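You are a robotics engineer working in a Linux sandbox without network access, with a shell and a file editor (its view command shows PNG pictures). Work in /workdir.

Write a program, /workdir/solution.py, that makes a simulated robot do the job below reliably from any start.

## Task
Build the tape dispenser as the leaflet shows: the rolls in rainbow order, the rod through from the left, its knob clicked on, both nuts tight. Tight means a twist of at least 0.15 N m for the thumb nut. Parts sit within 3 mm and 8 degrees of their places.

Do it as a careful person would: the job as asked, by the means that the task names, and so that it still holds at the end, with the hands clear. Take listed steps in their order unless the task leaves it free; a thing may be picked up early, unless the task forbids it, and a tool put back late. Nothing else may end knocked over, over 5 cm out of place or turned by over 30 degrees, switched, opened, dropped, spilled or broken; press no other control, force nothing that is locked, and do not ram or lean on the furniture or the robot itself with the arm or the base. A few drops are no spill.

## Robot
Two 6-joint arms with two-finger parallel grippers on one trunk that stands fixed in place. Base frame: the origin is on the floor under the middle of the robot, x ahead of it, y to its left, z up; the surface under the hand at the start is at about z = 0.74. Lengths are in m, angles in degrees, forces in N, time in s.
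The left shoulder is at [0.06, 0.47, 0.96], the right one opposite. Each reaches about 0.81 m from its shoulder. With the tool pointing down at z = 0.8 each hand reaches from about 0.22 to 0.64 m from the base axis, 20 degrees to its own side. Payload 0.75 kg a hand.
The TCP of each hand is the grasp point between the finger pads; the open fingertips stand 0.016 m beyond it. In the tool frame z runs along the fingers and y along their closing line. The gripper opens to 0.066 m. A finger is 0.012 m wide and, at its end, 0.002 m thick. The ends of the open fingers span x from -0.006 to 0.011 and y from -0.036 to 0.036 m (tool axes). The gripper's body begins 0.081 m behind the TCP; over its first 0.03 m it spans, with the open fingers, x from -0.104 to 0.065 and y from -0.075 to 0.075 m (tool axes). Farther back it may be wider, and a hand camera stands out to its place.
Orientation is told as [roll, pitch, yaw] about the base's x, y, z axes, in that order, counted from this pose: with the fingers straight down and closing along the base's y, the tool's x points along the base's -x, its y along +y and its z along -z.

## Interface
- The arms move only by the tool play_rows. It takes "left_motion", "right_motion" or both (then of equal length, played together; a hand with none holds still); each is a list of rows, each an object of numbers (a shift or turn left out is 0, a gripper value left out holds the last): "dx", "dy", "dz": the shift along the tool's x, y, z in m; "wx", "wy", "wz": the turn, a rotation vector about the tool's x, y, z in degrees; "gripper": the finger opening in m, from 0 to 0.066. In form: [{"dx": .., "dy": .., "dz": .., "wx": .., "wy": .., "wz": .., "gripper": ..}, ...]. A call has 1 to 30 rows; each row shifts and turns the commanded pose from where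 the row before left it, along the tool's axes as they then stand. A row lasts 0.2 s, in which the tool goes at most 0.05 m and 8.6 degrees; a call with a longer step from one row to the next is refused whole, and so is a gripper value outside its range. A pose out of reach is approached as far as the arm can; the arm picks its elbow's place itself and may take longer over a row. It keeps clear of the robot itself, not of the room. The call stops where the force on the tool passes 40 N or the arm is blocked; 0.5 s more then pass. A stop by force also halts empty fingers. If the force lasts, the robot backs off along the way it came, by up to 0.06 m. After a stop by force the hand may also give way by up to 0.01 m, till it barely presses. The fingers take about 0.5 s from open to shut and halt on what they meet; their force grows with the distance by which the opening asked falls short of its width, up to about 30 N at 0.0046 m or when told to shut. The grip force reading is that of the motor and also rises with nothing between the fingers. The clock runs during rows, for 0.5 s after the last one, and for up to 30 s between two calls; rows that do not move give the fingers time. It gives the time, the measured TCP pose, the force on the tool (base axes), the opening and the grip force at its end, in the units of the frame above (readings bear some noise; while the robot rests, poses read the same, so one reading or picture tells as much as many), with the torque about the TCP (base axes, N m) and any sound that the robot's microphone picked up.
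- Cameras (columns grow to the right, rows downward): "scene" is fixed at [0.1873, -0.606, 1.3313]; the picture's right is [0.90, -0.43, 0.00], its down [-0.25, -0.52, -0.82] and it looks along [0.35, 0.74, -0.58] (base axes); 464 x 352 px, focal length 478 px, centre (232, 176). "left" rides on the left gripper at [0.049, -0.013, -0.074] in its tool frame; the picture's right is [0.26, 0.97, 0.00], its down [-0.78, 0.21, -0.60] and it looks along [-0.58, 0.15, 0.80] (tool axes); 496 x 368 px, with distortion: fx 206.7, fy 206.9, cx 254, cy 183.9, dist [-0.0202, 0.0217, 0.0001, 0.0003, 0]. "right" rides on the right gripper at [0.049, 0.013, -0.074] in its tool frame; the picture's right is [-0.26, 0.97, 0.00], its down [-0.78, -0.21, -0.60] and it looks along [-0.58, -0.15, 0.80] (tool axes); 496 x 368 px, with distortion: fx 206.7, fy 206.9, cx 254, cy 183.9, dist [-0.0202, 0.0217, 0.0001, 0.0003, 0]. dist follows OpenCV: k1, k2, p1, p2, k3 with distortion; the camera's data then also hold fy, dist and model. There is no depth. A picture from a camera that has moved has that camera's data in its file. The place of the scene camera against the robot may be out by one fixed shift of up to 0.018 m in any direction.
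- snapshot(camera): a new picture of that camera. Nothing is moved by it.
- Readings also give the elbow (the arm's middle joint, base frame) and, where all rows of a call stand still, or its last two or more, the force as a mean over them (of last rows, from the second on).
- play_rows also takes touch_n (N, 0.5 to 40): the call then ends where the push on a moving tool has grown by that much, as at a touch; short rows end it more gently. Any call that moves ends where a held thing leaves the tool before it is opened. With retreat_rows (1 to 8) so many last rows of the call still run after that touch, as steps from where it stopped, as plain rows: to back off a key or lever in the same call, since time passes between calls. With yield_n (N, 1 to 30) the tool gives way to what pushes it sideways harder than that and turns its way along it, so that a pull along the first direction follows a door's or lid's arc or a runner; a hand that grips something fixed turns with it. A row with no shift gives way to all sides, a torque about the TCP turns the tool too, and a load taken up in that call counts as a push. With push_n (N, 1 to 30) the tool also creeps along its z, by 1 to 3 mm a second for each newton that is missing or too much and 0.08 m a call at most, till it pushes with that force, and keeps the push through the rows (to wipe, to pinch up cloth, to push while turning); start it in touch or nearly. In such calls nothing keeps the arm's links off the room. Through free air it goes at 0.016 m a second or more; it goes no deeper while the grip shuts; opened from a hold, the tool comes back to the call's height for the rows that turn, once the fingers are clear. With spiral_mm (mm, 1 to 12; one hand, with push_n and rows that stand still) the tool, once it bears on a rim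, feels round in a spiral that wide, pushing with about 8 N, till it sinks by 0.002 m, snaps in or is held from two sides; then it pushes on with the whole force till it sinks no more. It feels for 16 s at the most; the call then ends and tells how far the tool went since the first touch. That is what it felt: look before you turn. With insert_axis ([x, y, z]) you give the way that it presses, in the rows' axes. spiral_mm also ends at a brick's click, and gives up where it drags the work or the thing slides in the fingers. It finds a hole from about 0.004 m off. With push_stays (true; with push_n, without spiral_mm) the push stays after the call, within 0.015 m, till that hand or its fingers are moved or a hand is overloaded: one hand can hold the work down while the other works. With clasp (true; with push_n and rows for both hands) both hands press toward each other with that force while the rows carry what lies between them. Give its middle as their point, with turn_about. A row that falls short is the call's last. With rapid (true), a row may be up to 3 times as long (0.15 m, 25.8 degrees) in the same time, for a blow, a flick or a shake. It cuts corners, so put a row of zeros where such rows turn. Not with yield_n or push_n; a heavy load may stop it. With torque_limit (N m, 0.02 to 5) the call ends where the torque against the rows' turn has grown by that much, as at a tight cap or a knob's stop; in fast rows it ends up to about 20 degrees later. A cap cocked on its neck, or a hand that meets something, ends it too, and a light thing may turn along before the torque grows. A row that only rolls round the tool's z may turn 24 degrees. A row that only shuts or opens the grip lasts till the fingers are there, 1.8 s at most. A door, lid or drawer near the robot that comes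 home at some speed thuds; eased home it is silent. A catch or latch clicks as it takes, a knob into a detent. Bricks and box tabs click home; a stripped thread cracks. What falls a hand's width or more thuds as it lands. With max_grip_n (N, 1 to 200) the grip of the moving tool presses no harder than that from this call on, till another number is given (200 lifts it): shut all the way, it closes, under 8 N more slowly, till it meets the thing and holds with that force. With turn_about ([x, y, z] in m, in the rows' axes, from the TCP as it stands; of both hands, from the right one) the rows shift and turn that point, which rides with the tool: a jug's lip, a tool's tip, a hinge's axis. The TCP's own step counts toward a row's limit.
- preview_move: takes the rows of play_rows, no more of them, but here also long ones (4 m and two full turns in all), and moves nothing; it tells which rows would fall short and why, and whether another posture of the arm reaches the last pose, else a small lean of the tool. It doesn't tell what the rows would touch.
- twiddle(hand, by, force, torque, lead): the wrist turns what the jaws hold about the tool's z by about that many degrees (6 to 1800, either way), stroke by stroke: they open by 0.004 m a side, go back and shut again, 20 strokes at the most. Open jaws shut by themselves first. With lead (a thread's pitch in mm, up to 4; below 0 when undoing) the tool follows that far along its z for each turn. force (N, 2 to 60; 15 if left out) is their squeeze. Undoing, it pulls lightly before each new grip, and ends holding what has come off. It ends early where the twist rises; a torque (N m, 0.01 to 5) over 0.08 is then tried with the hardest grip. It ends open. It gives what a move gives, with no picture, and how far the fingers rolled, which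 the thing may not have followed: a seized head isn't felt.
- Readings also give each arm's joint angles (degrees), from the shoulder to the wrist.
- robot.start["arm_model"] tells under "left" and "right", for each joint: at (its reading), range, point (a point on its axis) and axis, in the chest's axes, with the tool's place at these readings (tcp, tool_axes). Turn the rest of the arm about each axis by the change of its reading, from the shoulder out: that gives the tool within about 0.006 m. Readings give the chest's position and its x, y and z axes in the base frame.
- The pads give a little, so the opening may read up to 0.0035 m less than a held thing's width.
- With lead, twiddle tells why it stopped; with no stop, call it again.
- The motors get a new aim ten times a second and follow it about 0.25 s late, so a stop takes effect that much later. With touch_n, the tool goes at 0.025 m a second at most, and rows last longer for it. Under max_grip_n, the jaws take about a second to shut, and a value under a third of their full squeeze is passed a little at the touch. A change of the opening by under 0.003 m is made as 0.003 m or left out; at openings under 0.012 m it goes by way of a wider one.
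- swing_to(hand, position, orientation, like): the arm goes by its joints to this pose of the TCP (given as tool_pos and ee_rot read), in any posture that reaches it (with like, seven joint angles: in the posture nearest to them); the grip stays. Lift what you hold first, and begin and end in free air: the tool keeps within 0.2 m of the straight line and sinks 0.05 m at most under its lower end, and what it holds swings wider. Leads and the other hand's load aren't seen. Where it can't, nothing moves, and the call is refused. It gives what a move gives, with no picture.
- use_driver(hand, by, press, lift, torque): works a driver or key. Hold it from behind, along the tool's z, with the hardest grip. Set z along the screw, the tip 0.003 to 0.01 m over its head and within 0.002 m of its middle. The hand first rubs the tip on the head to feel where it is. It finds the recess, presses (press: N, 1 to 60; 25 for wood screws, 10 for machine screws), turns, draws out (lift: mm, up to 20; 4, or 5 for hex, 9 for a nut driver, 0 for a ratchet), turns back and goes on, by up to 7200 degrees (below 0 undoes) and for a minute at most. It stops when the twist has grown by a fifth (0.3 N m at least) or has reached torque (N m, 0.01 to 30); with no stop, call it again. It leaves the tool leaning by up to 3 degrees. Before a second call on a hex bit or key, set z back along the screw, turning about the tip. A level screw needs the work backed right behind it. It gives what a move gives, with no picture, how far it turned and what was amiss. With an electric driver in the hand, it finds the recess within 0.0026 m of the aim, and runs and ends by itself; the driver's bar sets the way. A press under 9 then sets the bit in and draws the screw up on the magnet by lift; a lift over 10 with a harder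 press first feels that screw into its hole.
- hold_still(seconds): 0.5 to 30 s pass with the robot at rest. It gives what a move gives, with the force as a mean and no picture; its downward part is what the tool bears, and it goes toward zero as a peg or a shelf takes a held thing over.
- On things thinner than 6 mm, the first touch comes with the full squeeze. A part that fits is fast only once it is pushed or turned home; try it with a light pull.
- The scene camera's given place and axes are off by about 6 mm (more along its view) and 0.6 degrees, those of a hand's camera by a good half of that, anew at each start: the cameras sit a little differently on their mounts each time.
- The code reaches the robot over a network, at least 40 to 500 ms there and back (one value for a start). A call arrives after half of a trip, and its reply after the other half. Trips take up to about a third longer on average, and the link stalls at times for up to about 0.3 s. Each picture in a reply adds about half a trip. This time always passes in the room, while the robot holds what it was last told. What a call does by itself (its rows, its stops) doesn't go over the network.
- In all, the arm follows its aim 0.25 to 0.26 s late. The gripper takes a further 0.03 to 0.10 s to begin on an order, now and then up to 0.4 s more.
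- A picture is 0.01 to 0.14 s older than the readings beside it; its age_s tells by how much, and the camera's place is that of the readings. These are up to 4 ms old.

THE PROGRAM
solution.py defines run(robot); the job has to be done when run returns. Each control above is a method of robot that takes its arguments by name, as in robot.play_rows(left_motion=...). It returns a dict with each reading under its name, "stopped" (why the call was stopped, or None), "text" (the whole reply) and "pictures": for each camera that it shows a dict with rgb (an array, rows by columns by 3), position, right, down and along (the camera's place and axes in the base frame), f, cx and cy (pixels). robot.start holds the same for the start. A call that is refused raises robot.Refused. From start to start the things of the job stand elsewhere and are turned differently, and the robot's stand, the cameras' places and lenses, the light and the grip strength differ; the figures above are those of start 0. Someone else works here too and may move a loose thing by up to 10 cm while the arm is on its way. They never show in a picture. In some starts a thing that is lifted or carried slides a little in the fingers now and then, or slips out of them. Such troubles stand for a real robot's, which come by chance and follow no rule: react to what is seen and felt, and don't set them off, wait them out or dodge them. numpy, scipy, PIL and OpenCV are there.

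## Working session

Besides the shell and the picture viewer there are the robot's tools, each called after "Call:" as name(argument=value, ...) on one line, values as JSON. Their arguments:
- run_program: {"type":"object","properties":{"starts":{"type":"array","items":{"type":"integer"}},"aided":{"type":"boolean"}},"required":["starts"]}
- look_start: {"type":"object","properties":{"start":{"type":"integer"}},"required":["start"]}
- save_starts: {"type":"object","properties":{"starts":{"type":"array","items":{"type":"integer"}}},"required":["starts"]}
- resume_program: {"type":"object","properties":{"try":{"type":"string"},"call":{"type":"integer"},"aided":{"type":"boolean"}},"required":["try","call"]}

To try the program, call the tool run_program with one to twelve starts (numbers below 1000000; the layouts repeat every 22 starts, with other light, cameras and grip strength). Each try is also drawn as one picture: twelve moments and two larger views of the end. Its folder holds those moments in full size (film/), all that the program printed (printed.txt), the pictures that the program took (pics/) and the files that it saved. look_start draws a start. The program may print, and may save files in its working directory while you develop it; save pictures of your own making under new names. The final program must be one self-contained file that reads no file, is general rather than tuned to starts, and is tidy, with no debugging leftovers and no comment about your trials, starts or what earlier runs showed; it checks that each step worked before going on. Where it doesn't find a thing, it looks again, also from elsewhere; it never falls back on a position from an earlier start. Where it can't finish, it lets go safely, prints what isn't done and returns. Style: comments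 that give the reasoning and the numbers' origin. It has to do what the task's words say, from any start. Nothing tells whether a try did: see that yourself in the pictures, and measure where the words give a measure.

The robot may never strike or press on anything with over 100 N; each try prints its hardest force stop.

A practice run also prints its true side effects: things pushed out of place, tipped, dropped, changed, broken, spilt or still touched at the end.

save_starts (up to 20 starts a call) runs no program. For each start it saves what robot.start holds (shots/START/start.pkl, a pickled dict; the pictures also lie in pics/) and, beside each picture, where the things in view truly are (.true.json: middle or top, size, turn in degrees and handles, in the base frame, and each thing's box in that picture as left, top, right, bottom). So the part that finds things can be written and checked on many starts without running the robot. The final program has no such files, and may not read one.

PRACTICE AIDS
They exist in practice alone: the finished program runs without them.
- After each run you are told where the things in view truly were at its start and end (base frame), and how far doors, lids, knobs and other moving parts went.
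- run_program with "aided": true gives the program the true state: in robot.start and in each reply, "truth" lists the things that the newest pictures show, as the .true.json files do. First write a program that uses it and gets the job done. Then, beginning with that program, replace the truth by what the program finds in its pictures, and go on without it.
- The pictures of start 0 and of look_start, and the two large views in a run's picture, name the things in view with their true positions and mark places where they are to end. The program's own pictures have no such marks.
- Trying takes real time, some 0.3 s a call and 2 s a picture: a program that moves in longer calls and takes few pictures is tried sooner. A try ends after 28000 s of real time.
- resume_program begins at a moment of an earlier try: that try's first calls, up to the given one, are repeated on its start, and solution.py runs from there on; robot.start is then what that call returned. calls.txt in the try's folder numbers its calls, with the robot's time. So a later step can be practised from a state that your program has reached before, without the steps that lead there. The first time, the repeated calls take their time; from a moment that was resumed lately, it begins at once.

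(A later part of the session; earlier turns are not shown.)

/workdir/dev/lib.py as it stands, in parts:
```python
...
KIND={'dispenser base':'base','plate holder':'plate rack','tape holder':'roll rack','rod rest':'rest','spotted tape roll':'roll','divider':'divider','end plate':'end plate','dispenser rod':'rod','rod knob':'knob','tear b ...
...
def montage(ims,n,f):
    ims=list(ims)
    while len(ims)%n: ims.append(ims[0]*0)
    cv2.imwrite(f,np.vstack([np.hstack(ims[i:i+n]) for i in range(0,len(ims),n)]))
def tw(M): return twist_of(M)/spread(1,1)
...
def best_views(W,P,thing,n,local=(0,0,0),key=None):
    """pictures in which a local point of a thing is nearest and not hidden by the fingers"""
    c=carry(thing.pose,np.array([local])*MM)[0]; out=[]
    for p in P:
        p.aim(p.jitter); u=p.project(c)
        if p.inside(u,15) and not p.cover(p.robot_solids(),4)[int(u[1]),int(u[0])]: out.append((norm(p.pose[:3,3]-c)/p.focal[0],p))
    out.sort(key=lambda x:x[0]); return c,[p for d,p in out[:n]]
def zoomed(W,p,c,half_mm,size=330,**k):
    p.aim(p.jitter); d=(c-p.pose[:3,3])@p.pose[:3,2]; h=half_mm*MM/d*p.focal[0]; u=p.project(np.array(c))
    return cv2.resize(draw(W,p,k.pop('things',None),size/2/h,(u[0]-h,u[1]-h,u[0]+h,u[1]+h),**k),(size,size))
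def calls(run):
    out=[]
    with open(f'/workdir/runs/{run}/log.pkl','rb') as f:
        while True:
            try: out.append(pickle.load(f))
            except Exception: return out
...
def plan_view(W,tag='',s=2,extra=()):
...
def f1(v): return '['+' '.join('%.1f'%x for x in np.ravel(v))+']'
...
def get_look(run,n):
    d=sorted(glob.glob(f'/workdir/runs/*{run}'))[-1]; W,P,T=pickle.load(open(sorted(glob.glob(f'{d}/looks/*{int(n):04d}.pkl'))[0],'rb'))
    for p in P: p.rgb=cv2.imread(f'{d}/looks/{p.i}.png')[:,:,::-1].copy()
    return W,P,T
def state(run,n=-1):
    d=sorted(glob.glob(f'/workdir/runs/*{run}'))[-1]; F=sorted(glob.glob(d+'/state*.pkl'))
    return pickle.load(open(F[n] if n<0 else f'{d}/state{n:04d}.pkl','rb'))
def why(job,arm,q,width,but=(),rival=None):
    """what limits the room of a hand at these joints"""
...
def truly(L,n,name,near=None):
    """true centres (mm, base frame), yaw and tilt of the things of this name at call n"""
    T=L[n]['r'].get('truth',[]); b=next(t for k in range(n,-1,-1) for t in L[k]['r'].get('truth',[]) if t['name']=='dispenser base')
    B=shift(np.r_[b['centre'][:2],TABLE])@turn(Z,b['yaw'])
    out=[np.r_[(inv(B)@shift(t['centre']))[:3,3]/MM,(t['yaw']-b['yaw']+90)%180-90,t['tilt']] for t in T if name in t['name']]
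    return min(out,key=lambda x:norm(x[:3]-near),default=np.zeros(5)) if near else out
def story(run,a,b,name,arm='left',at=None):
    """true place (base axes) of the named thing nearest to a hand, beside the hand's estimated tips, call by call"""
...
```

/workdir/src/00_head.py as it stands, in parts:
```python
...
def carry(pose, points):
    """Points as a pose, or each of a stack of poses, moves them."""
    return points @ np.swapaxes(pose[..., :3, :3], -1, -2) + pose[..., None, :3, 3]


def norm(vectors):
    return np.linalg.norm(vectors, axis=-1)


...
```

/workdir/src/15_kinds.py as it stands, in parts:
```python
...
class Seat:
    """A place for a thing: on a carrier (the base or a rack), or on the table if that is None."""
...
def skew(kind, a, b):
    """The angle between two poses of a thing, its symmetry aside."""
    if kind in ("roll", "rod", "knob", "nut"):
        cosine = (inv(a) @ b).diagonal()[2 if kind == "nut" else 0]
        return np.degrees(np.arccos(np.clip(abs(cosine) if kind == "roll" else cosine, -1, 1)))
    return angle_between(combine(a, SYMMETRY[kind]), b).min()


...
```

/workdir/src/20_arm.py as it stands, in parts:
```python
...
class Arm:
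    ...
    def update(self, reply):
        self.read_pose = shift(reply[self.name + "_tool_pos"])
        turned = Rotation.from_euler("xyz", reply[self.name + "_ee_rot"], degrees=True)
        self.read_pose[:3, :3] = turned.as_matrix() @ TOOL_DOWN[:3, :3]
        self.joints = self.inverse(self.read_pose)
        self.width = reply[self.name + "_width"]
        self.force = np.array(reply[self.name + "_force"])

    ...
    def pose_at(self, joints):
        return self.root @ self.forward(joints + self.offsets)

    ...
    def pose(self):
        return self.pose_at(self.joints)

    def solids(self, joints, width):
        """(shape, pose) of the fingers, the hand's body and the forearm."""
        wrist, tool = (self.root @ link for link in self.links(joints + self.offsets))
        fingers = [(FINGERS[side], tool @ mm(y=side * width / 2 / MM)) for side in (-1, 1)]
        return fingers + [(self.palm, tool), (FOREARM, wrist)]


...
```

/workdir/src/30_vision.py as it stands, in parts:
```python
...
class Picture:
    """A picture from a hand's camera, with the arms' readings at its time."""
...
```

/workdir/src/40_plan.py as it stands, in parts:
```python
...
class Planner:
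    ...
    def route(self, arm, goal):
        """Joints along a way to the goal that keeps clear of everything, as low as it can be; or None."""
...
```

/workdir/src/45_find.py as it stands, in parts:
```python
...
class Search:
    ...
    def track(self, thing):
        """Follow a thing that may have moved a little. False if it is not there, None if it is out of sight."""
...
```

View /workdir/tmp/a.png

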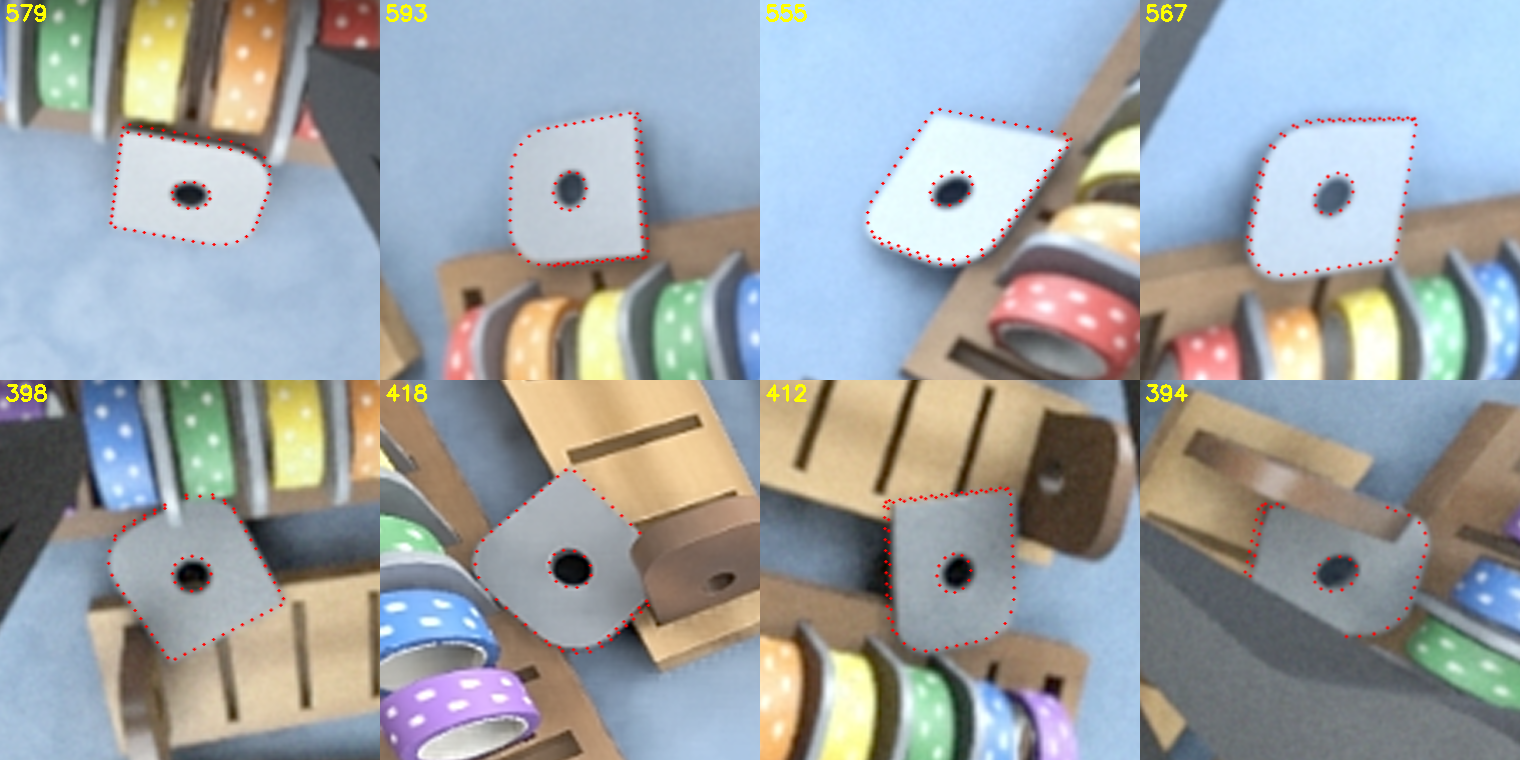

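```bash
cd /workdir && W=190 ./p 9 560 612 | grep -e rests -e ' see .*rol' -e LOW; W=200 ./p 2 636 712 | grep -v -e aim -e gone; grep ' stock ' runs/018_start2/out.txt | sed -n 2p | cut -c1-900; python - <<'E'
import sys; sys.path.insert(0,'/workdir/dev')
from lib import *
for run,n in (('018_start9',609),('018_start2',647),('018_start2',693)):
    try: J=state(run,n)
    except Exception as e: print(e, sorted(os.listdir('runs/'+run))); continue
    print(run,n)
    for t in J.world.all('roll','divider','end plate','rod'):
        S=[Seat(J.base,l) for l in SEATS[t.kind,'base']]; s=min(S,key=lambda s:norm(s.pose[:3,3]-t.pose[:3,3]))
        print('  ',t.name[:6],f1((inv(s.pose)@t.pose)[:3,3]/MM),'%.1f'%skew(t.kind,s.pose,t.pose),end=';')
    print()
E
```

```text
#581 rests end plate [-0.1 0.0 0.1 -0.1 0.0 -0.1]
#609 see lr base 0.81/190 d0.2,0.1 | end pla 0.83/69 d0.7,0.5 | red rol 0.70/33 d0.4,0.6 | red rol 9.00/0 d2.4,8.2
#609 rests end plate [0.2 0.5 -0.5 0.1 -0.5 0.0]
#641 see lr base 0.77/154 d0.1,0.0 | rod 0.87/38 d0.3,0.2
#647 LOW rod 0.55/47 [-1.1 0.1 0.1 -0.0 0.2 -0.1]
Looking again: the rod is not seen where it was expected
#647 == STATE trouble t=1209 cpu=55 mem=230
#694 LOW divider 9.00/0 [3.3 -1.1 -0.8 -0.8 0.8 0.1]
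#694 LOW divider 9.00/0 [-1.0 0.0 0.2 0.4 9.7 -0.4]
#694 LOW divider 9.00/0 [5.3 -0.0 0.1 -3.5 -2.1 -0.5]
#694 == STATE survey t=1309 cpu=65 mem=239
#694 fetch divider right 10.9 lean 42 to base [26.0 24.0 33.0]
#696 see r base 0.90/63 d0.2,0.1 | divider 1.00/26 d0.4,0.6
#702 grip divider [1.1 -0.3 -0.6 0.4 0.6 0.2] width 49.3 of 50
#707 LOW divider 0.53/125 [-1.3 0.1 -0.3 0.4 0.5 -0.5]
Looking again: the divider is not seen where it was expected
#707 == STATE trouble t=1345 cpu=66 mem=239
#694    stock base 0.87/1114 d0.3,0.0 | plate r 0.96/1862 d0.1,0.0 | roll ra 0.97/1781 d1.0,0.6 | rest 0.84/1663 d1.0,0.1 | end pla 0.86/296 d0.9,0.6 | end pla 0.85/364 d0.1,0.9 | divider 0.88/254 d0.3,1.0 | divider 0.64/276 d0.9,1.1 | divider 9.00/0 d3.5,1.1 | divider 0.80/256 d0.5,2.7 | divider 0.74/276 d0.3,2.1 | divider 9.00/0 d1.0,9.8 | divider 0.73/259 d1.0,2.3 | divider 9.00/0 d5.3,4.2 | yellow  0.91/99 d0.8,0.9 | green r 0.92/110 d0.8,0.9 | violet  0.93/72 d0.7,0.7 | red rol 0.94/64 d0.9,1.1 | blue ro 0.92/98 d0.8,0.7 | orange  0.93/72 d1.1,0.8 | knob 0.87/330 d0.7,1.0 | rod 0.67/124 d1.5,0.4 | bar 0.97/1240 d0.4,0.7 | nut 0.97/416 d0.1,0.2 | nut 0.95/421 d0.2,0.4
018_start9 609
   end pl [0.2 0.5 -0.5] 0.5;   end pl [-0.1 0.0 0.2] 0.1;   divide [-0.1 -0.6 0.1] 0.8;   divide [-1.1 -1.0 -1.1] 1.7;   divide [0.1 0.2 -0.1] 0.9;   divide [-0.4 0.6 -0.1] 1.0;   divide [-0.2 0.4 -0.2] 0.6;   violet [1.3 0.1 -0.1] 1.1;   yellow [0.1 0.3 -0.1] 0.2;   green  [0.7 0.1 -0.3] 0.7;   red ro [-2.4 0.3 0.2] 8.5;   blue r [0.1 0.6 0.4] 1.2;   orange [0.1 0.4 0.2] 0.9;   rod [-284.5 124.7 -12.3] 23.2;
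018_start2 647
   end pl [0.1 0.1 -0.3] 0.8;   end pl [-0.1 -0.0 -0.6] 0.3;   divide [0.0 -0.8 -0.2] 0.8;   divide [0.2 -0.1 0.3] 0.5;   divide [0.0 -0.3 0.0] 0.2;   divide [0.1 -0.3 -0.0] 0.5;   divide [-1.1 -0.1 -0.4] 4.0;   yellow [-0.5 -0.1 0.6] 0.3;   green  [-0.2 0.2 0.2] 0.7;   violet [-0.8 -0.2 -0.4] 1.0;   red ro [-1.0 -0.5 0.6] 2.0;   blue r [-1.3 -0.1 0.6] 3.0;   orange [-0.9 -0.3 0.8] 0.7;   rod [0.0 0.0 0.0] 0.0;
[Errno 2] No such file or directory: '/workdir/runs/018_start2/state0693.pkl' ['calls.txt', 'film', 'film.png', 'log.pkl', 'looks', 'out.txt', 'pics', 'printed.txt', 'solution.py', 'state0046.pkl', 'state0119.pkl', 'state0147.pkl', 'state0170.pkl', 'state0199.pkl', 'state0225.pkl', 'state0253.pkl', 'state0282.pkl', 'state0305.pkl', 'state0333.pkl', 'state0361.pkl', 'state0392.pkl', 'state0420.pkl', 'state0443.pkl', 'state0472.pkl', 'state0518.pkl', 'state0547.pkl', 'state0647.pkl', 'state0694.pkl', 'state0707.pkl', 'state0753.pkl', 'state0802.pkl']
```

```bash
cd /workdir && cat >> dev/lib.py <<'E'
def pictures_of(run,W,a,b):
    """the pictures that a try took between two calls"""
    run=sorted(glob.glob(f'/workdir/runs/*{run}'))[-1].split('/')[-1]; L=calls(run); P=[]; keep=[(x.read_pose,x.joints,x.width) for x in W.arms]
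    for n in range(a,b):
        if L[n]['name']=='snapshot':
            arm=W.arms[L[n]['k']['camera']=='right']; r=next(L[k]['r'] for k in range(n,0,-1) if 'left_tool_pos' in L[k]['r'])
            for x in W.arms: x.update(r)
            D=dict(L[0]['r']['pictures'][arm.name]); M=arm.read_pose@arm.read_mount
            D.update(rgb=cv2.imread(f'/workdir/runs/{run}/looks/{n}.png')[:,:,::-1].copy(),position=M[:3,3],right=M[:3,0],down=M[:3,1],along=M[:3,2]); p=Picture(D,arm,W.arms); p.i=n; P.append(p)
    for x,k in zip(W.arms,keep): x.read_pose,x.joints,x.width=k
    return P
E
python - <<'E'
import sys; sys.path.insert(0,'/workdir/dev')
from lib import *
J=state('018_start2',647); W=J.world; P=pictures_of('018_start2',W,648,694)
c,V=best_views(W,P,J.base,4,(0,24,40))
ims=[zoomed(W,p,c,100,560,things=W.all('divider','roll','end plate','rod')) for p in V]
W,P,T=get_look('018_start2',647)
ims+=[zoomed(W,p,(T[0].pose@mm(x))[:3,3],50,560,things=T) for p,x in zip(P,(-90,90))]
montage(ims,3,'tmp/a.png')
L=calls('018_start2'); print(truly(L,645,'dispenser rod'))
E
```

```text
[array([ -7.58,  24.14,  32.00, -90.00,  90.00])]
```

View /workdir/tmp/a.png

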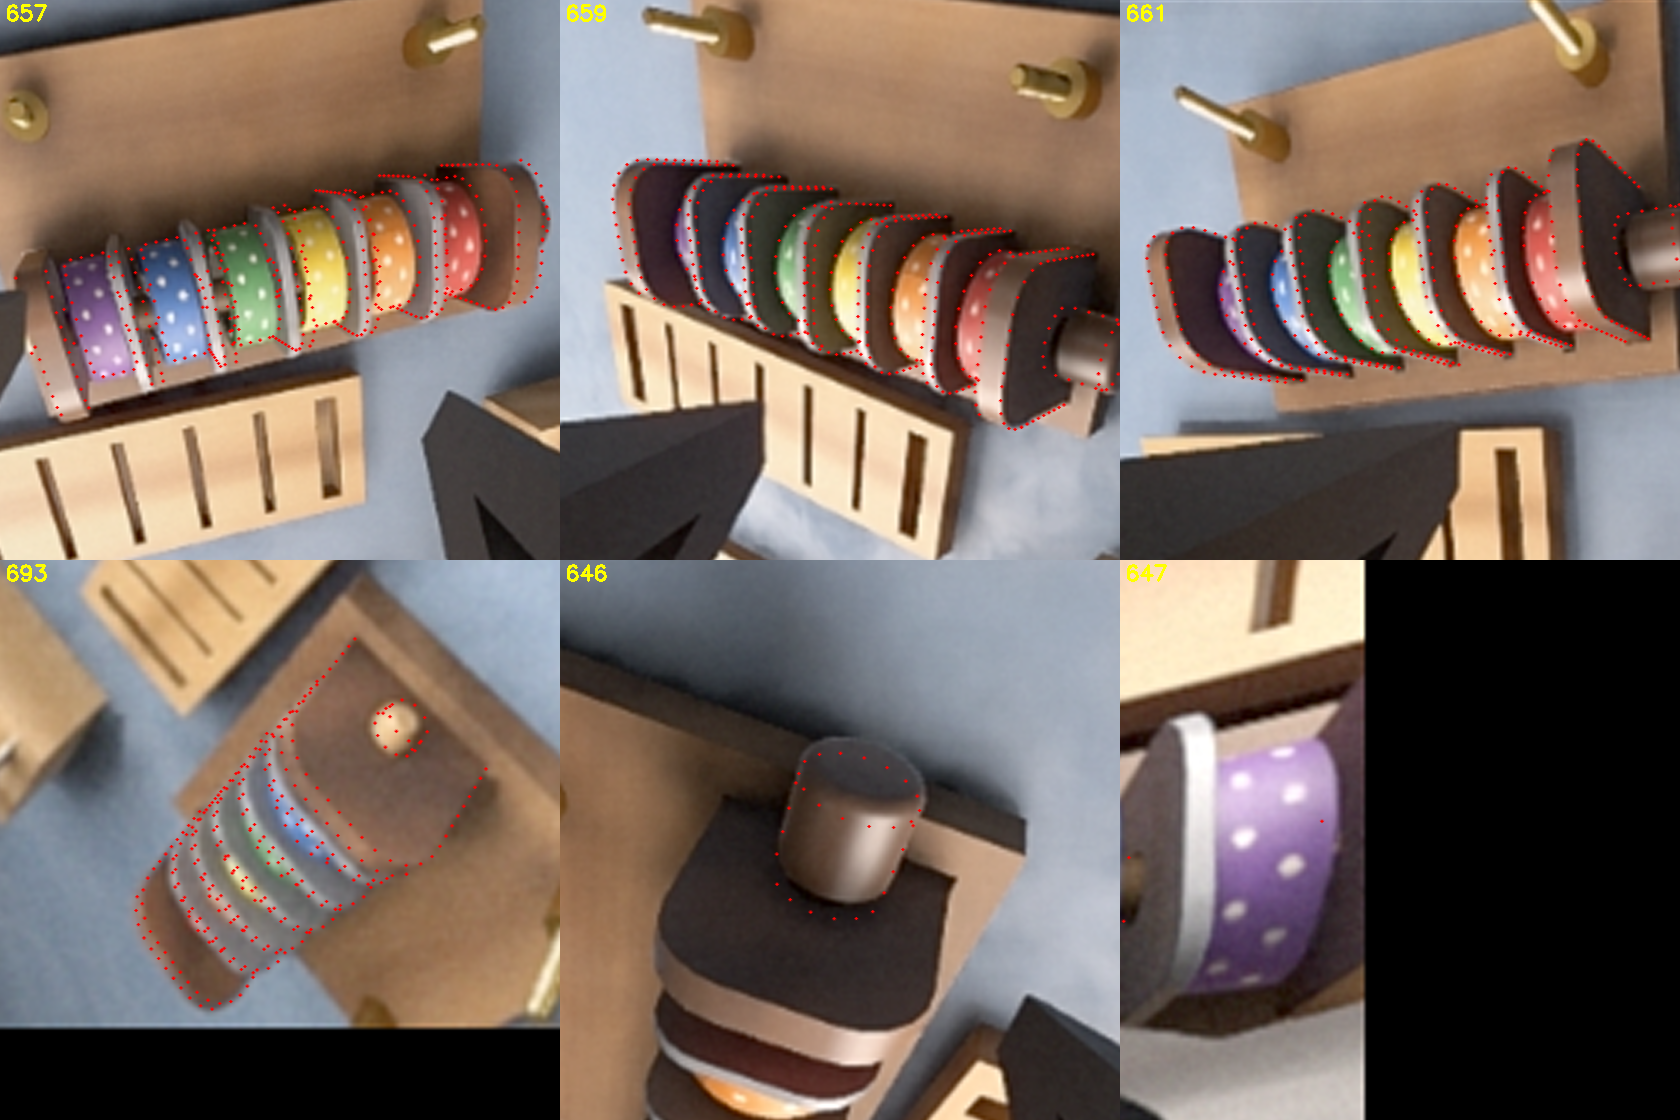

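```bash
cd /workdir && cat > tmp/j.py <<'E'
import sys; sys.path.insert(0,'/workdir/dev')
from lib import *
for d in sorted(sum((glob.glob(f'/workdir/runs/{r}_start*') for r in sys.argv[1:]),[])):
    run=d.split('/')[-1]
    try: L=calls(run)
    except Exception: continue
    known=[]
    for n,c in enumerate(L):
        r=c['r']
        if 'left_tool_pos' in r: hands=[r['left_tool_pos'],r['right_tool_pos']]
        for t in r.get('truth',[]):
            p=np.array(t.get('centre') or t.get('top'))
            same=[k for k in known if k[0]==t['name']]
            near=[k for k in same if norm(k[1]-p)<.012]
            if near: near[0][1]=p; near[0][2]=n; continue
            if same and n>0 and min(norm(p-h) for h in hands)>.07 and (n>46 or len(same)>=KIT.count(KIND.get(t['name'],'rod'))): 
                k=min(same,key=lambda k:norm(k[1]-p)); print(run,n,t['name'],f1(p/MM),'nearest before',f1(k[1]/MM),k[2],'hand %.0f'%(min(norm(p-h) for h in hands)/MM))
            known.append([t['name'],p,n])
E
python tmp/j.py 018 017 016 015 | cut -c1-150 | head -70
```

```text
016_start3 400 dispenser base [236.0 25.0 767.0] nearest before [255.0 31.0 767.0] 399 hand 97
016_start3 400 divider [266.0 7.0 772.0] nearest before [285.0 11.0 772.0] 399 hand 93
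016_start3 400 divider [258.0 32.0 772.0] nearest before [279.0 36.0 772.0] 399 hand 77
016_start3 400 divider [274.0 -18.0 772.0] nearest before [290.0 -15.0 772.0] 399 hand 104
016_start3 400 spotted tape roll [240.0 95.0 771.0] nearest before [264.0 100.0 771.0] 399 hand 70
016_start3 400 spotted tape roll [255.0 44.0 772.0] nearest before [276.0 48.0 771.0] 399 hand 71
016_start3 400 spotted tape roll [263.0 19.0 771.0] nearest before [282.0 23.0 771.0] 399 hand 85
016_start3 400 spotted tape roll [271.0 -6.0 771.0] nearest before [287.0 -3.0 771.0] 399 hand 104
016_start3 400 spotted tape roll [284.0 -53.0 764.0] nearest before [298.0 -50.0 763.0] 399 hand 99
017_start2 149 dispenser rod [640.0 51.0 838.0] nearest before [641.0 51.0 762.0] 148 hand 96
017_start2 150 dispenser rod [376.0 354.0 908.0] nearest before [640.0 51.0 838.0] 149 hand 97
017_start2 151 dispenser rod [306.0 363.0 773.0] nearest before [376.0 354.0 908.0] 150 hand 100
017_start2 155 dispenser rod [303.0 345.0 772.0] nearest before [304.0 362.0 773.0] 154 hand 99
017_start2 160 dispenser rod [303.0 333.0 771.0] nearest before [303.0 346.0 772.0] 159 hand 99
017_start2 163 dispenser rod [302.0 315.0 771.0] nearest before [303.0 333.0 771.0] 162 hand 98
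017_start2 170 dispenser rod [304.0 302.0 771.0] nearest before [303.0 314.0 771.0] 169 hand 98
017_start2 173 dispenser rod [305.0 288.0 772.0] nearest before [304.0 302.0 772.0] 172 hand 98
017_start2 180 dispenser rod [305.0 276.0 772.0] nearest before [304.0 288.0 773.0] 179 hand 98
017_start2 183 dispenser rod [304.0 262.0 772.0] nearest before [305.0 276.0 772.0] 182 hand 98
017_start2 190 dispenser rod [304.0 250.0 772.0] nearest before [304.0 263.0 773.0] 189 hand 97
017_start2 193 dispenser rod [304.0 236.0 772.0] nearest before [304.0 250.0 772.0] 192 hand 97
017_start2 200 dispenser rod [305.0 223.0 772.0] nearest before [306.0 236.0 773.0] 199 hand 97
017_start2 203 dispenser rod [306.0 210.0 774.0] nearest before [305.0 223.0 772.0] 202 hand 97
017_start2 207 dispenser rod [305.0 197.0 771.0] nearest before [305.0 210.0 772.0] 206 hand 96
017_start2 210 dispenser rod [305.0 184.0 772.0] nearest before [305.0 197.0 771.0] 209 hand 96
017_start2 215 dispenser rod [305.0 171.0 772.0] nearest before [305.0 184.0 773.0] 214 hand 96
017_start2 218 dispenser rod [305.0 159.0 772.0] nearest before [305.0 171.0 772.0] 217 hand 96
017_start7 262 dispenser base [264.0 -98.0 767.0] nearest before [280.0 -89.0 767.0] 261 hand 81
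017_start7 262 tear bar [223.0 -89.0 774.0] nearest before [238.0 -80.0 774.0] 261 hand 78
018_start0 111 spotted tape roll [304.0 179.0 763.0] nearest before [309.0 194.0 775.0] 110 hand 74
018_start11 643 dispenser rod [305.0 159.0 773.0] nearest before [296.0 179.0 796.0] 629 hand 73
018_start11 647 dispenser rod [305.0 145.0 771.0] nearest before [304.0 160.0 772.0] 646 hand 100
018_start11 654 dispenser rod [305.0 133.0 771.0] nearest before [305.0 145.0 772.0] 653 hand 101
018_start11 657 dispenser rod [305.0 115.0 772.0] nearest before [305.0 133.0 771.0] 656 hand 101
018_start11 661 dispenser rod [305.0 101.0 771.0] nearest before [305.0 114.0 772.0] 660 hand 101
018_start11 671 dispenser rod [306.0 63.0 773.0] nearest before [305.0 77.0 772.0] 670 hand 101
018_start11 678 dispenser rod [306.0 49.0 772.0] nearest before [307.0 62.0 772.0] 677 hand 102
018_start11 681 dispenser rod [306.0 37.0 772.0] nearest before [306.0 49.0 772.0] 680 hand 101
018_start11 687 dispenser rod [306.0 24.0 772.0] nearest before [307.0 36.0 773.0] 686 hand 102
018_start11 690 dispenser rod [306.0 10.0 772.0] nearest before [306.0 24.0 772.0] 689 hand 102
018_start11 700 dispenser rod [307.0 -15.0 772.0] nearest before [306.0 -3.0 772.0] 699 hand 101
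018_start11 710 dispenser rod [307.0 -41.0 772.0] nearest before [307.0 -29.0 772.0] 709 hand 102
018_start12 497 dispenser rod [686.0 106.0 841.0] nearest before [688.0 104.0 764.0] 496 hand 96
018_start12 498 dispenser rod [320.0 127.0 772.0] nearest before [688.0 104.0 764.0] 496 hand 97
018_start12 503 dispenser rod [318.0 111.0 771.0] nearest before [318.0 128.0 771.0] 502 hand 97
018_start12 518 dispenser rod [320.0 93.0 772.0] nearest before [321.0 106.0 772.0] 517 hand 97
018_start12 521 dispenser rod [319.0 75.0 773.0] nearest before [320.0 93.0 772.0] 520 hand 97
018_start12 533 dispenser rod [318.0 36.0 772.0] nearest before [319.0 49.0 772.0] 532 hand 97
018_start12 536 dispenser rod [318.0 22.0 772.0] nearest before [318.0 36.0 772.0] 535 hand 98
018_start12 545 dispenser rod [317.0 23.0 773.0] nearest before [318.0 11.0 772.0] 544 hand 98
018_start12 553 dispenser rod [317.0 -2.0 772.0] nearest before [317.0 10.0 772.0] 552 hand 98
018_start12 561 dispenser rod [317.0 -30.0 772.0] nearest before [317.0 -16.0 772.0] 560 hand 98
018_start12 567 dispenser rod [316.0 -55.0 772.0] nearest before [316.0 -41.0 772.0] 566 hand 98
018_start12 632 dispenser base [290.0 -97.0 782.0] nearest before [292.0 -93.0 767.0] 631 hand 104
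018_start12 632 divider [320.0 -73.0 790.0] nearest before [319.0 -69.0 777.0] 631 hand 87
018_start12 632 divider [318.0 -122.0 799.0] nearest before [317.0 -121.0 776.0] 631 hand 73
018_start12 632 divider [319.0 -98.0 795.0] nearest before [318.0 -95.0 777.0] 631 hand 97
018_start12 632 spotted tape roll [316.0 -86.0 785.0] nearest before [317.0 -82.0 771.0] 631 hand 101
018_start12 632 spotted tape roll [314.0 -111.0 789.0] nearest before [316.0 -107.0 771.0] 631 hand 86
018_start12 632 dispenser rod [320.0 -96.0 795.0] nearest before [319.0 -93.0 778.0] 631 hand 99
018_start12 635 dispenser base [292.0 -320.0 778.0] nearest before [424.0 -165.0 767.0] 52 hand 285
018_start12 635 end plate [347.0 -443.0 858.0] nearest before [318.0 -172.0 814.0] 634 hand 180
018_start12 635 divider [331.0 -448.0 895.0] nearest before [316.0 -148.0 806.0] 634 hand 140
018_start12 635 divider [337.0 -446.0 877.0] nearest before [331.0 -448.0 895.0] 635 hand 159
018_start12 635 divider [320.0 -447.0 931.0] nearest before [331.0 -448.0 895.0] 635 hand 103
018_start12 635 divider [326.0 -448.0 913.0] nearest before [331.0 -448.0 895.0] 635 hand 121
018_start12 635 divider [315.0 -448.0 949.0] nearest before [320.0 -447.0 931.0] 635 hand 84
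018_start12 635 spotted tape roll [332.0 -452.0 866.0] nearest before [313.0 -160.0 800.0] 634 hand 169
018_start12 635 spotted tape roll [328.0 -453.0 884.0] nearest before [332.0 -452.0 866.0] 635 hand 150
018_start12 635 spotted tape roll [323.0 -454.0 903.0] nearest before [328.0 -453.0 884.0] 635 hand 131Traceback (most recent call last):
  File "/workdir/tmp/j.py", line 17, in <module>
    k=min(same,key=lambda k:norm(k[1]-p)); print(run,n,t['name'],f1(p/MM),'nearest before',f1(k[1]/MM),k[2],'hand %.0f'%(min(norm(p-h) for h in hands)/MM))
                                           ~~~~~^^^^^^^^^^^^^^^^^^^^^^^^^^^^^^^^^^^^^^^^^^^^^^^^^^^^^^^^^^^^^^^^^^^^^^^^^^^^^^^^^^^^^^^^^^^^^^^^^^^^^^^^^^^
BrokenPipeError: [Errno 32] Broken pipe
```

```bash
cd /workdir && cat > tmp/j.py <<'E'
import sys; sys.path.insert(0,'/workdir/dev')
from lib import *
for d in sorted(sum((glob.glob(f'/workdir/runs/{r}_start*') for r in sys.argv[1:]),[])):
    run=d.split('/')[-1]
    try: L=calls(run); L[1]['r']
    except Exception: continue
    known=[]; track=[]; c0=0
    for n,c in enumerate(L):
        r=c['r']
        if 'left_tool_pos' in r: hands=[r['left_tool_pos'],r['right_tool_pos']]
        track.append(hands)
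        for t in r.get('truth',[]):
            p=np.array(t.get('centre') or t.get('top'))
            same=[k for k in known if k[0]==t['name']]
            near=sorted([k for k in same if norm(k[1]-p)<.012],key=lambda k:norm(k[1]-p))
            if near: near[0][1]=p; near[0][2]=n; continue
            dist=norm(np.array(track[max(0,n-8):])-p).min()
            if len(same)>=KIT.count(KIND.get(t['name'],'rod')) and dist>(.13 if KIND.get(t['name']) in LONG else .045) and p[2]<.79 and c0<3:
                b=[k for k in known if k[0]=='dispenser base']
                if not b or norm(b[-1][1]-p)>.11 or t['name']=='dispenser base':
                    c0+=1; k=min(same,key=lambda k:norm(k[1]-p)); print(run,n,t['name'],f1(p/MM),'nearest before',f1(k[1]/MM),k[2],'hand %.0f'%(dist/MM))
            known.append([t['name'],p,n])
E
python tmp/j.py 018 017 016 015 014 013 012| cut -c1-150 | head -40; ./p 11 134 145
```

```text
018_start12 635 dispenser base [292.0 -320.0 778.0] nearest before [424.0 -165.0 767.0] 52 hand 131
018_start12 659 end plate [629.0 -105.0 767.0] nearest before [432.0 16.0 776.0] 420 hand 181
018_start12 659 divider [616.0 -99.0 784.0] nearest before [606.0 -97.0 800.0] 659 hand 159
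018_start2 704 end plate [306.0 244.0 784.0] nearest before [310.0 220.0 796.0] 703 hand 154
018_start2 733 end plate [565.0 -103.0 766.0] nearest before [393.0 -29.0 776.0] 481 hand 159
018_start2 733 divider [563.0 -93.0 786.0] nearest before [559.0 -79.0 840.0] 733 hand 137
#134 see lr base 0.94/553 d0.1,0.0 | blue ro 0.87/76 d0.7,0.9 | green r 0.95/81 d0.2,0.5
#134 rests blue roll [0.1 0.2 0.6 0.0 -0.8 -0.5]
#134 == STATE t=328 cpu=31 mem=231
#134 fetch orange roll left 5.4 lean 44 to base [-39.0 24.0 31.0]
#137 see l orange 0.93/56 d0.8,0.2
#144 grip orange roll [17.1 3.1 9.1 -0.1 1.3 -0.8] width 0.0 of 42
Looking again: the jaws did not close on the orange roll as they should
```

```bash
cd /workdir && python - <<'E'
import sys; sys.path.insert(0,'/workdir/dev')
from lib import *
L=calls('018_start11')
for n in range(135,145):
    r=L[n]['r']
    if 'left_tool_pos' in r: print(n,list(L[n]['k'])[:1],r['left_tool_pos'],r['left_joint angles'],r['left_force'],r['stopped'],[l for l in r['text'].split('\n') if not l.startswith(('left','right','chest','time'))], [t['centre'] for t in r.get('truth',[]) if 'roll' in t['name'] and t['centre'][0]>.6])
J=state('018_start11',219); print([f1(a.joints) for a in J.arms])
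a=J.arms[1]; print(why(J,a,a.joints,a.width)); print(why(J,a,PARK,a.width)); print(J.planner.route(a,a.pose_at(PARK)) is None)
for s in np.linspace(0,1,8): print(why(J,a,a.joints+s*(PARK-a.joints),a.width))
for n in range(213,220): print(n,L[n]['name'],list(L[n]['k'])[:1])
E
./v 11 0 137; ./p 11 211 220
```

```text
135 ['right_motion'] [0.2202, -0.0065, 0.9217] [78.7, 22.7, 0.0, 88.6, -22.5, 56.0, 30.2] [0.2, 2.9, 1.8] None [] [[0.636, 0.136, 0.747]]
136 ['left_motion'] [0.6339, 0.1446, 0.8275] [35.6, 50.4, 0.0, 65.8, -41.4, 31.7, 59.5] [-13.0, 9.6, 5.1] None [] [[0.636, 0.136, 0.747]]
138 ['left_motion'] [0.6368, 0.1414, 0.7878] [35.8, 55.3, 0.0, 65.1, -49.0, 28.3, 67.1] [-19.5, 12.9, 16.8] None [] [[0.636, 0.136, 0.747]]
139 ['left_motion'] [0.6345, 0.14, 0.7874] [35.7, 54.6, 0.0, 67.0, -50.7, 25.9, 68.0] [9.3, -11.0, 7.7] None [] [[0.636, 0.136, 0.747]]
140 ['left_motion'] [0.6343, 0.1426, 0.7849] [35.8, 54.9, 0.0, 67.0, -52.5, 26.6, 70.5] [-10.2, 5.5, 12.5] None [] [[0.636, 0.136, 0.747]]
141 ['left_motion'] [0.6344, 0.143, 0.7827] [35.9, 55.5, 0.0, 65.6, -49.6, 28.2, 68.4] [-20.0, 12.7, 12.1] None [] [[0.636, 0.136, 0.747]]
142 ['left_motion'] [0.6321, 0.1422, 0.7761] [35.7, 55.5, 0.0, 67.2, -51.2, 25.6, 69.6] [10.9, -11.8, 1.2] None [] [[0.636, 0.136, 0.747]]
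143 ['left_motion'] [0.6381, 0.1406, 0.7757] [35.9, 57.1, 0.0, 64.3, -51.1, 27.6, 69.5] [-21.4, 14.1, 18.7] None [] [[0.636, 0.136, 0.747]]
144 ['left_motion'] [0.6383, 0.1403, 0.7758] [35.9, 57.1, 0.0, 64.1, -50.8, 27.7, 69.3] [-14.7, 9.0, 16.1] None [] [[0.636, 0.136, 0.747]]
['[40.6 14.2 99.7 26.2 55.4 -127.3]', '[68.0 44.4 65.5 -14.9 68.4 71.2]']
[68.0 44.4 65.5 -14.9 68.4 71.2] rival 2.6
[5.0 -25.0 120.0 0.0 80.0 0.0] 
True
[68.0 44.4 65.5 -14.9 68.4 71.2] rival 2.6
[59.0 34.5 73.3 -12.8 70.1 61.0] rival 8.4
[50.0 24.6 81.1 -10.7 71.7 50.8] 
[41.0 14.7 88.8 -8.5 73.4 40.7] 
[32.0 4.8 96.6 -6.4 75.0 30.5] 
[23.0 -5.2 104.4 -4.3 76.7 20.3] 
[14.0 -15.1 112.2 -2.1 78.3 10.2] 
[5.0 -25.0 120.0 0.0 80.0 0.0] 
213 play_rows ['right_motion']
214 play_rows ['right_motion']
215 play_rows ['right_motion']
216 play_rows ['right_motion']
217 play_rows ['right_motion']
218 snapshot ['camera']
219 snapshot ['camera']
#213 feed 0 aim [0.0 0.0 0.0] start [0.4 0.8 -0.4]
#214 gone [1.3 2.2 -8.2] [-2.0 -3.6 8.7]
#219 see lr base 0.88/397 d0.6,0.2 | red rol 0.96/82 d0.5,0.8
#219 rests red roll [0.4 0.0 0.3 -0.0 0.5 -0.6]
#219 fetch violet roll left 3.8 lean 22 to base [65.0 24.0 31.0]
Looking again: the right hand finds no clear way
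#219 == STATE trouble t=531 cpu=41 mem=231
```

View /workdir/tmp/a.png

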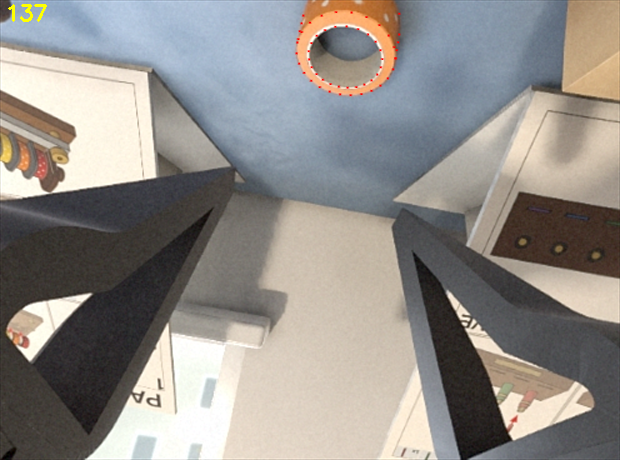

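```bash
cd /workdir && python - <<'E'
import sys; sys.path.insert(0,'/workdir/dev')
from lib import *
J=state('018_start11',144); a=J.arms[0]; W=J.world
t=[t for t in W.all('roll') if t.name[0]=='o'][0]
print(why(J,a,a.joints,.051,[t])); print(tw(t.pose),f1((a.pose@TIPS)[:3,3]/MM),a.pose[:3,:3])
for h in a.palm.hulls: print(f1(carry(a.pose,h.corners)[np.argmin(carry(a.pose,h.corners)[:,2])]/MM))
cv2.imwrite('tmp/a.png',plan_view(W,'',4,[(s,p,(0,255,255)) for s,p in a.solids(a.joints,.051)[:3]]))
L=calls('018_start11')
print({(t['name'],tuple(t.get('centre') or t['top']),tuple(t['size'])) for c in L[:150] for t in c['r'].get('truth',[]) if t['name'] not in KIND or 'nut' in t['name'] or 'rod' in t['name'] or 'bar' in t['name']})
E
```

```text
Traceback (most recent call last):
  File "<stdin>", line 3, in <module>
  File "/workdir/dev/lib.py", line 102, in state
    return pickle.load(open(F[n] if n<0 else f'{d}/state{n:04d}.pkl','rb'))
                       ~~~~^^^^^^^^^^^^^^^^^^^^^^^^^^^^^^^^^^^^^^^^^^^^^^^
FileNotFoundError: [Errno 2] No such file or directory: '/workdir/runs/018_start11/state0144.pkl'
```

View /workdir/tmp/a.png

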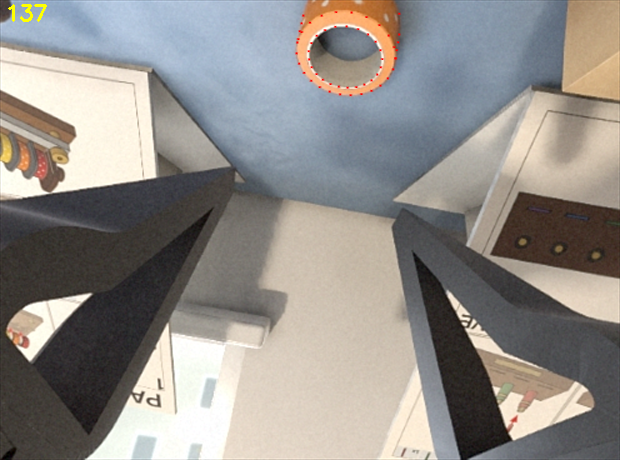

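```bash
cd /workdir && python - <<'E'
import sys; sys.path.insert(0,'/workdir/dev')
from lib import *
J=state('018_start11',134); a=J.arms[0]; W=J.world; L=calls('018_start11')
t=[t for t in W.all('roll') if t.name[0]=='o'][0]
for n in (138,144):
    for x in J.arms: x.update(L[n]['r'])
    print(why(J,a,a.joints,.051,[t])); print(tw(t.pose),f1((a.pose@TIPS)[:3,3]/MM),a.pose[:3,:3])
    for h in a.palm.hulls: print(f1(carry(a.pose,h.corners)[np.argmin(carry(a.pose,h.corners)[:,2])]/MM))
cv2.imwrite('tmp/a.png',plan_view(W,'',4,[(s,p,(0,255,255)) for s,p in a.solids(a.joints,.051)[:3]]))
print({(t['name'],tuple(t.get('centre') or t['top'])) for c in L[:150] for t in c['r'].get('truth',[]) if t['name'] not in KIND or 'nut' in t['name'] or 'rod' in t['name'] or 'bar' in t['name']})
for n in range(138,144): print(n,f1(np.sum([[r[k]*1000 for k in ('dx','dy','dz')] for r in L[n]['k']['left_motion']],0)@a.pose[:3,:3].T))
E
```

```text
[35.8 55.3 65.0 -48.9 28.3 67.1] clutter fingers 0.9, clutter body 8.0
[640.82 137.34 748.10  -1.79  90.64   2.51] [644.5 133.8 777.9] [[-0.70  0.14  0.70]
 [ 0.11  0.99 -0.09]
 [-0.71  0.01 -0.70]]
[547.0 71.4 822.3]
[540.1 117.2 788.1]
[597.1 114.2 867.0]
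[529.5 115.0 843.2]
[35.9 57.1 64.1 -50.9 27.7 69.4] roll rack 6.6, clutter fingers -11.6, clutter body -4.6
[640.82 137.34 748.10  -1.79  90.64   2.51] [645.9 132.6 765.8] [[-0.69  0.14  0.71]
 [ 0.10  0.99 -0.09]
 [-0.71  0.01 -0.70]]
[548.4 69.9 810.0]
[541.5 115.6 775.7]
[598.2 113.1 854.8]
[530.7 113.5 830.7]
{('tear bar', (0.592, -0.105, 0.762)), ('dispenser rod', (0.638, -0.103, 0.762))}
138 [0.0 -2.3 -54.6]
139 [-1.6 4.6 4.6]
140 [-0.4 1.7 -8.5]
141 [2.0 -2.8 3.1]
142 [-1.3 1.0 5.3]
143 [0.9 -2.5 -21.4]
```

View /workdir/tmp/a.png

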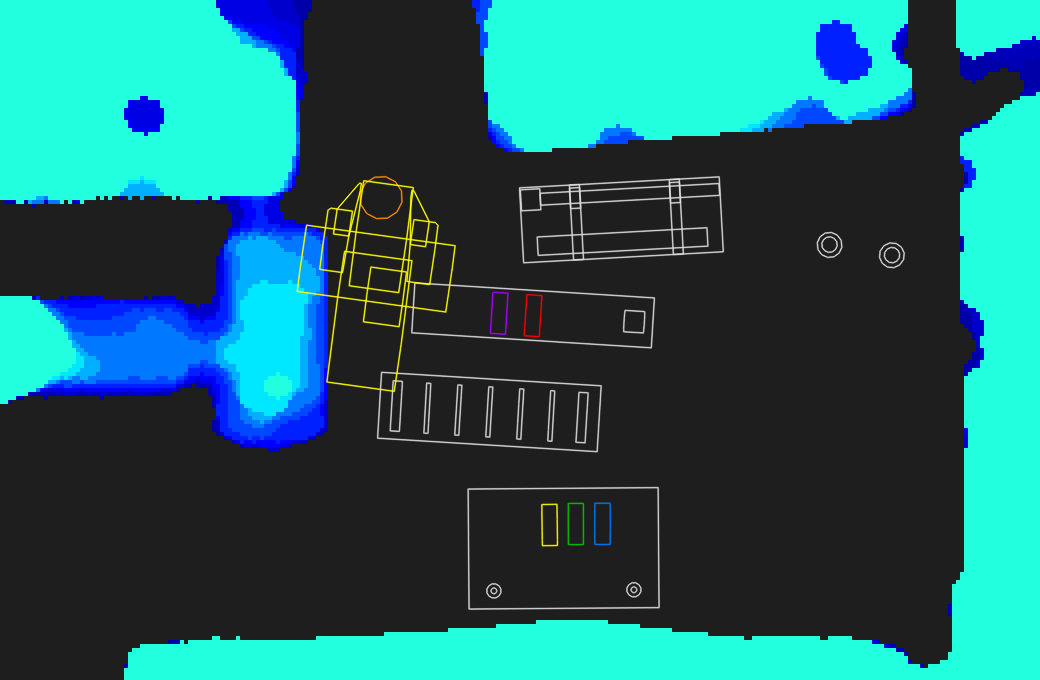

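```bash
cd /workdir && ./p 9 280 325 | grep -v aim | cut -c1-110; python - <<'E'
import sys; sys.path.insert(0,'/workdir/dev')
from lib import *
story('018_start9',288,325,'divider')
E
./p 19 385 405 | cut -c1-110; ./v 9 50 296 19:404
```

```text
#281 grip divider [-0.0 -0.2 0.7 0.1 -0.1 -0.1] width 2.7 of 4
#289 see lr base 0.77/419 d0.3,0.0 | divider 0.91/77 d1.1,0.9
#294 see lr base 0.80/417 d0.4,0.1 | divider 0.90/62 d0.4,0.9
#295 gone [0.0 0.2 -7.7] [2.4 -6.3 6.1]
#296 plate [1.9 2.3 10.5 0.4 -0.7 0.2]
#298 see lr base 0.78/400 d1.2,0.3 | divider 0.93/59 d0.7,0.5
#298 plate [1.8 0.6 11.2 0.8 -0.8 -0.2]
#301 see lr base 0.82/421 d0.2,0.0 | divider 0.84/63 d0.3,0.6
#306 gone [0.3 0.3 -7.0] [2.7 -6.3 5.6]
#307 plate [2.6 2.1 10.9 0.4 -0.7 -0.1]
#309 see lr base 0.80/397 d0.3,0.0 | divider 0.88/59 d0.3,0.7
#309 plate [2.5 1.7 11.1 0.5 -0.1 0.1]
#312 see lr base 0.79/418 d0.3,0.0 | divider 0.86/63 d0.4,0.5
#313 gone [-0.4 -1.7 -8.4] [-2.3 5.8 4.4]
#314 plate [1.9 1.6 11.3 0.4 -0.8 0.1]
#316 see lr base 0.80/401 d0.2,0.0 | divider 0.92/60 d0.6,0.4
#316 plate [1.9 1.0 11.4 0.3 -0.4 0.1]
#319 see lr base 0.81/412 d0.3,0.0 | divider 0.87/63 d0.5,0.4
#321 gone [-0.1 -0.5 -7.4] [2.1 -4.4 5.2]
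#322 plate [2.2 1.9 11.1 0.5 -0.7 0.0]
#324 see lr base 0.81/400 d0.1,0.1 | divider 0.93/59 d0.5,0.6
#324 plate [2.0 1.4 11.1 0.3 -0.1 0.3]
Looking again: the divider does not go home
#324 == STATE trouble t=724 cpu=51 mem=240
290 [53.5 25.0 91.0 0.0 6.0] tips [50.3 25.3 115.5] z [ 0.01  0.41] w 2.7 [14.3 -30.8 -1.6] base [361.0 -42.0] -117.0
291 [54.8 24.6 87.0 0.0 6.0] tips [51.2 25.2 110.9] z [ 0.02  0.41] w 2.7 [12.3 -27.1 -0.3] base [361.0 -42.0] -117.0
292 [52.6 24.5 49.0 0.0 6.0] tips [50.2 24.6 72.9] z [ 0.01  0.41] w 2.7 [2.5 -6.3 5.8] base [361.0 -42.0] -117.0
295 [53.0 23.7 41.0 0.0 6.0] tips [50.3 23.7 64.9] z [ 0.01  0.41] w 2.7 [2.4 -6.3 6.1] base [361.0 -42.0] -117.0
296 [54.8 24.6 43.0 0.0 0.0] tips [52.2 22.6 67.1] z [ 0.00  0.51] w 2.7 [11.8 -26.9 -5.1] base [362.0 -43.0] -117.0
299 [54.4 23.2 47.0 1.0 8.0] tips [51.6 24.4 70.9] z [-0.01  0.38] w 2.7 [-13.9 27.1 0.8] base [362.0 -43.0] -117.0
302 [53.9 24.1 49.0 1.0 8.0] tips [51.1 25.2 72.4] z [-0.01  0.39] w 2.7 [-11.7 23.7 -1.5] base [362.0 -43.0] -117.0
303 [52.1 23.2 48.0 1.0 8.0] tips [50.1 24.5 72.4] z [-0.02  0.38] w 2.7 [7.3 -14.6 0.1] base [362.0 -43.0] -117.0
304 [52.6 22.3 48.0 1.0 8.0] tips [50.1 23.3 71.4] z [-0.02  0.38] w 2.7 [-7.4 15.2 0.0] base [362.0 -43.0] -117.0
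305 [53.9 24.1 48.0 0.0 8.0] tips [51.6 24.9 71.3] z [-0.01  0.38] w 2.7 [3.7 -11.1 0.7] base [362.0 -43.0] -117.0
306 [53.0 23.7 42.0 1.0 8.0] tips [50.8 24.8 65.3] z [-0.01  0.38] w 2.7 [2.7 -6.3 5.6] base [362.0 -43.0] -117.0
307 [55.3 25.9 43.0 1.0 1.0] tips [53.3 23.8 66.9] z [-0.01  0.50] w 2.7 [11.2 -27.2 -5.9] base [362.0 -43.0] -117.0
310 [53.5 22.8 48.0 1.0 8.0] tips [51.0 23.4 71.4] z [-0.01  0.38] w 2.7 [-13.4 28.3 1.0] base [362.0 -43.0] -117.0
313 [53.1 21.4 40.0 1.0 8.0] tips [50.2 22.7 63.7] z [-0.01  0.38] w 2.7 [-2.3 5.8 4.4] base [362.0 -43.0] -117.0
314 [55.7 25.0 43.0 1.0 1.0] tips [52.7 23.2 67.1] z [-0.01  0.50] w 2.7 [12.4 -27.8 -3.9] base [362.0 -43.0] -117.0
317 [53.1 21.4 47.0 1.0 8.0] tips [50.6 22.8 71.4] z [-0.01  0.38] w 2.7 [-13.8 28.9 0.3] base [362.0 -43.0] -117.0
320 [53.0 23.7 49.0 1.0 8.0] tips [50.7 25.0 72.4] z [-0.01  0.39] w 2.7 [-2.5 8.4 0.6] base [362.0 -43.0] -117.0
321 [53.5 22.8 41.0 1.0 8.0] tips [50.6 23.8 64.9] z [-0.01  0.39] w 2.7 [2.1 -4.4 5.2] base [362.0 -43.0] -117.0
322 [55.3 25.9 43.0 1.0 1.0] tips [53.2 23.8 67.2] z [-0.01  0.50] w 2.7 [12.8 -27.4 -5.4] base [362.0 -43.0] -117.0
#387 see lr base 0.77/448 d0.2,0.1 | divider 0.82/82 d1.3,0.5
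#391 see lr base 0.75/358 d0.1,0.1 | divider 0.73/63 d0.6,0.7
#395 feed 0 aim [0.0 0.0 0.0] start [0.5 -0.7 -1.3]
#396 gone [-0.2 -1.5 -8.3] [2.2 -0.7 8.5]
#397 plate [-0.4 0.1 2.4 -0.1 0.1 -0.2]
#399 see lr base 0.79/341 d0.5,0.1 | divider 0.77/44 d0.4,0.3
#399 plate [0.2 0.2 2.0 0.1 0.1 -0.6]
#404 LOW divider 0.49/65 [0.2 0.6 -0.1 -0.2 0.8 -1.1]
Looking again: the divider is not seen where it was expected
#404 == STATE trouble t=758 cpu=52 mem=239Traceback (most recent call last):
  File "/workdir/./v", line 8, in <module>
    W,P,T=get_look('start'+run if '_' not in run else run,n)
          ~~~~~~~~^^^^^^^^^^^^^^^^^^^^^^^^^^^^^^^^^^^^^^^^^^
  File "/workdir/dev/lib.py", line 97, in get_look
    d=sorted(glob.glob(f'/workdir/runs/*{run}'))[-1]; W,P,T=pickle.load(open(sorted(glob.glob(f'{d}/looks/*{int(n):04d}.pkl'))[0],'rb'))
                                                                             ~~~~~~~~~~~~~~~~~~~~~~~~~~~~~~~~~~~~~~~~~~~~~~~~~^^^
IndexError: list index out of range
```

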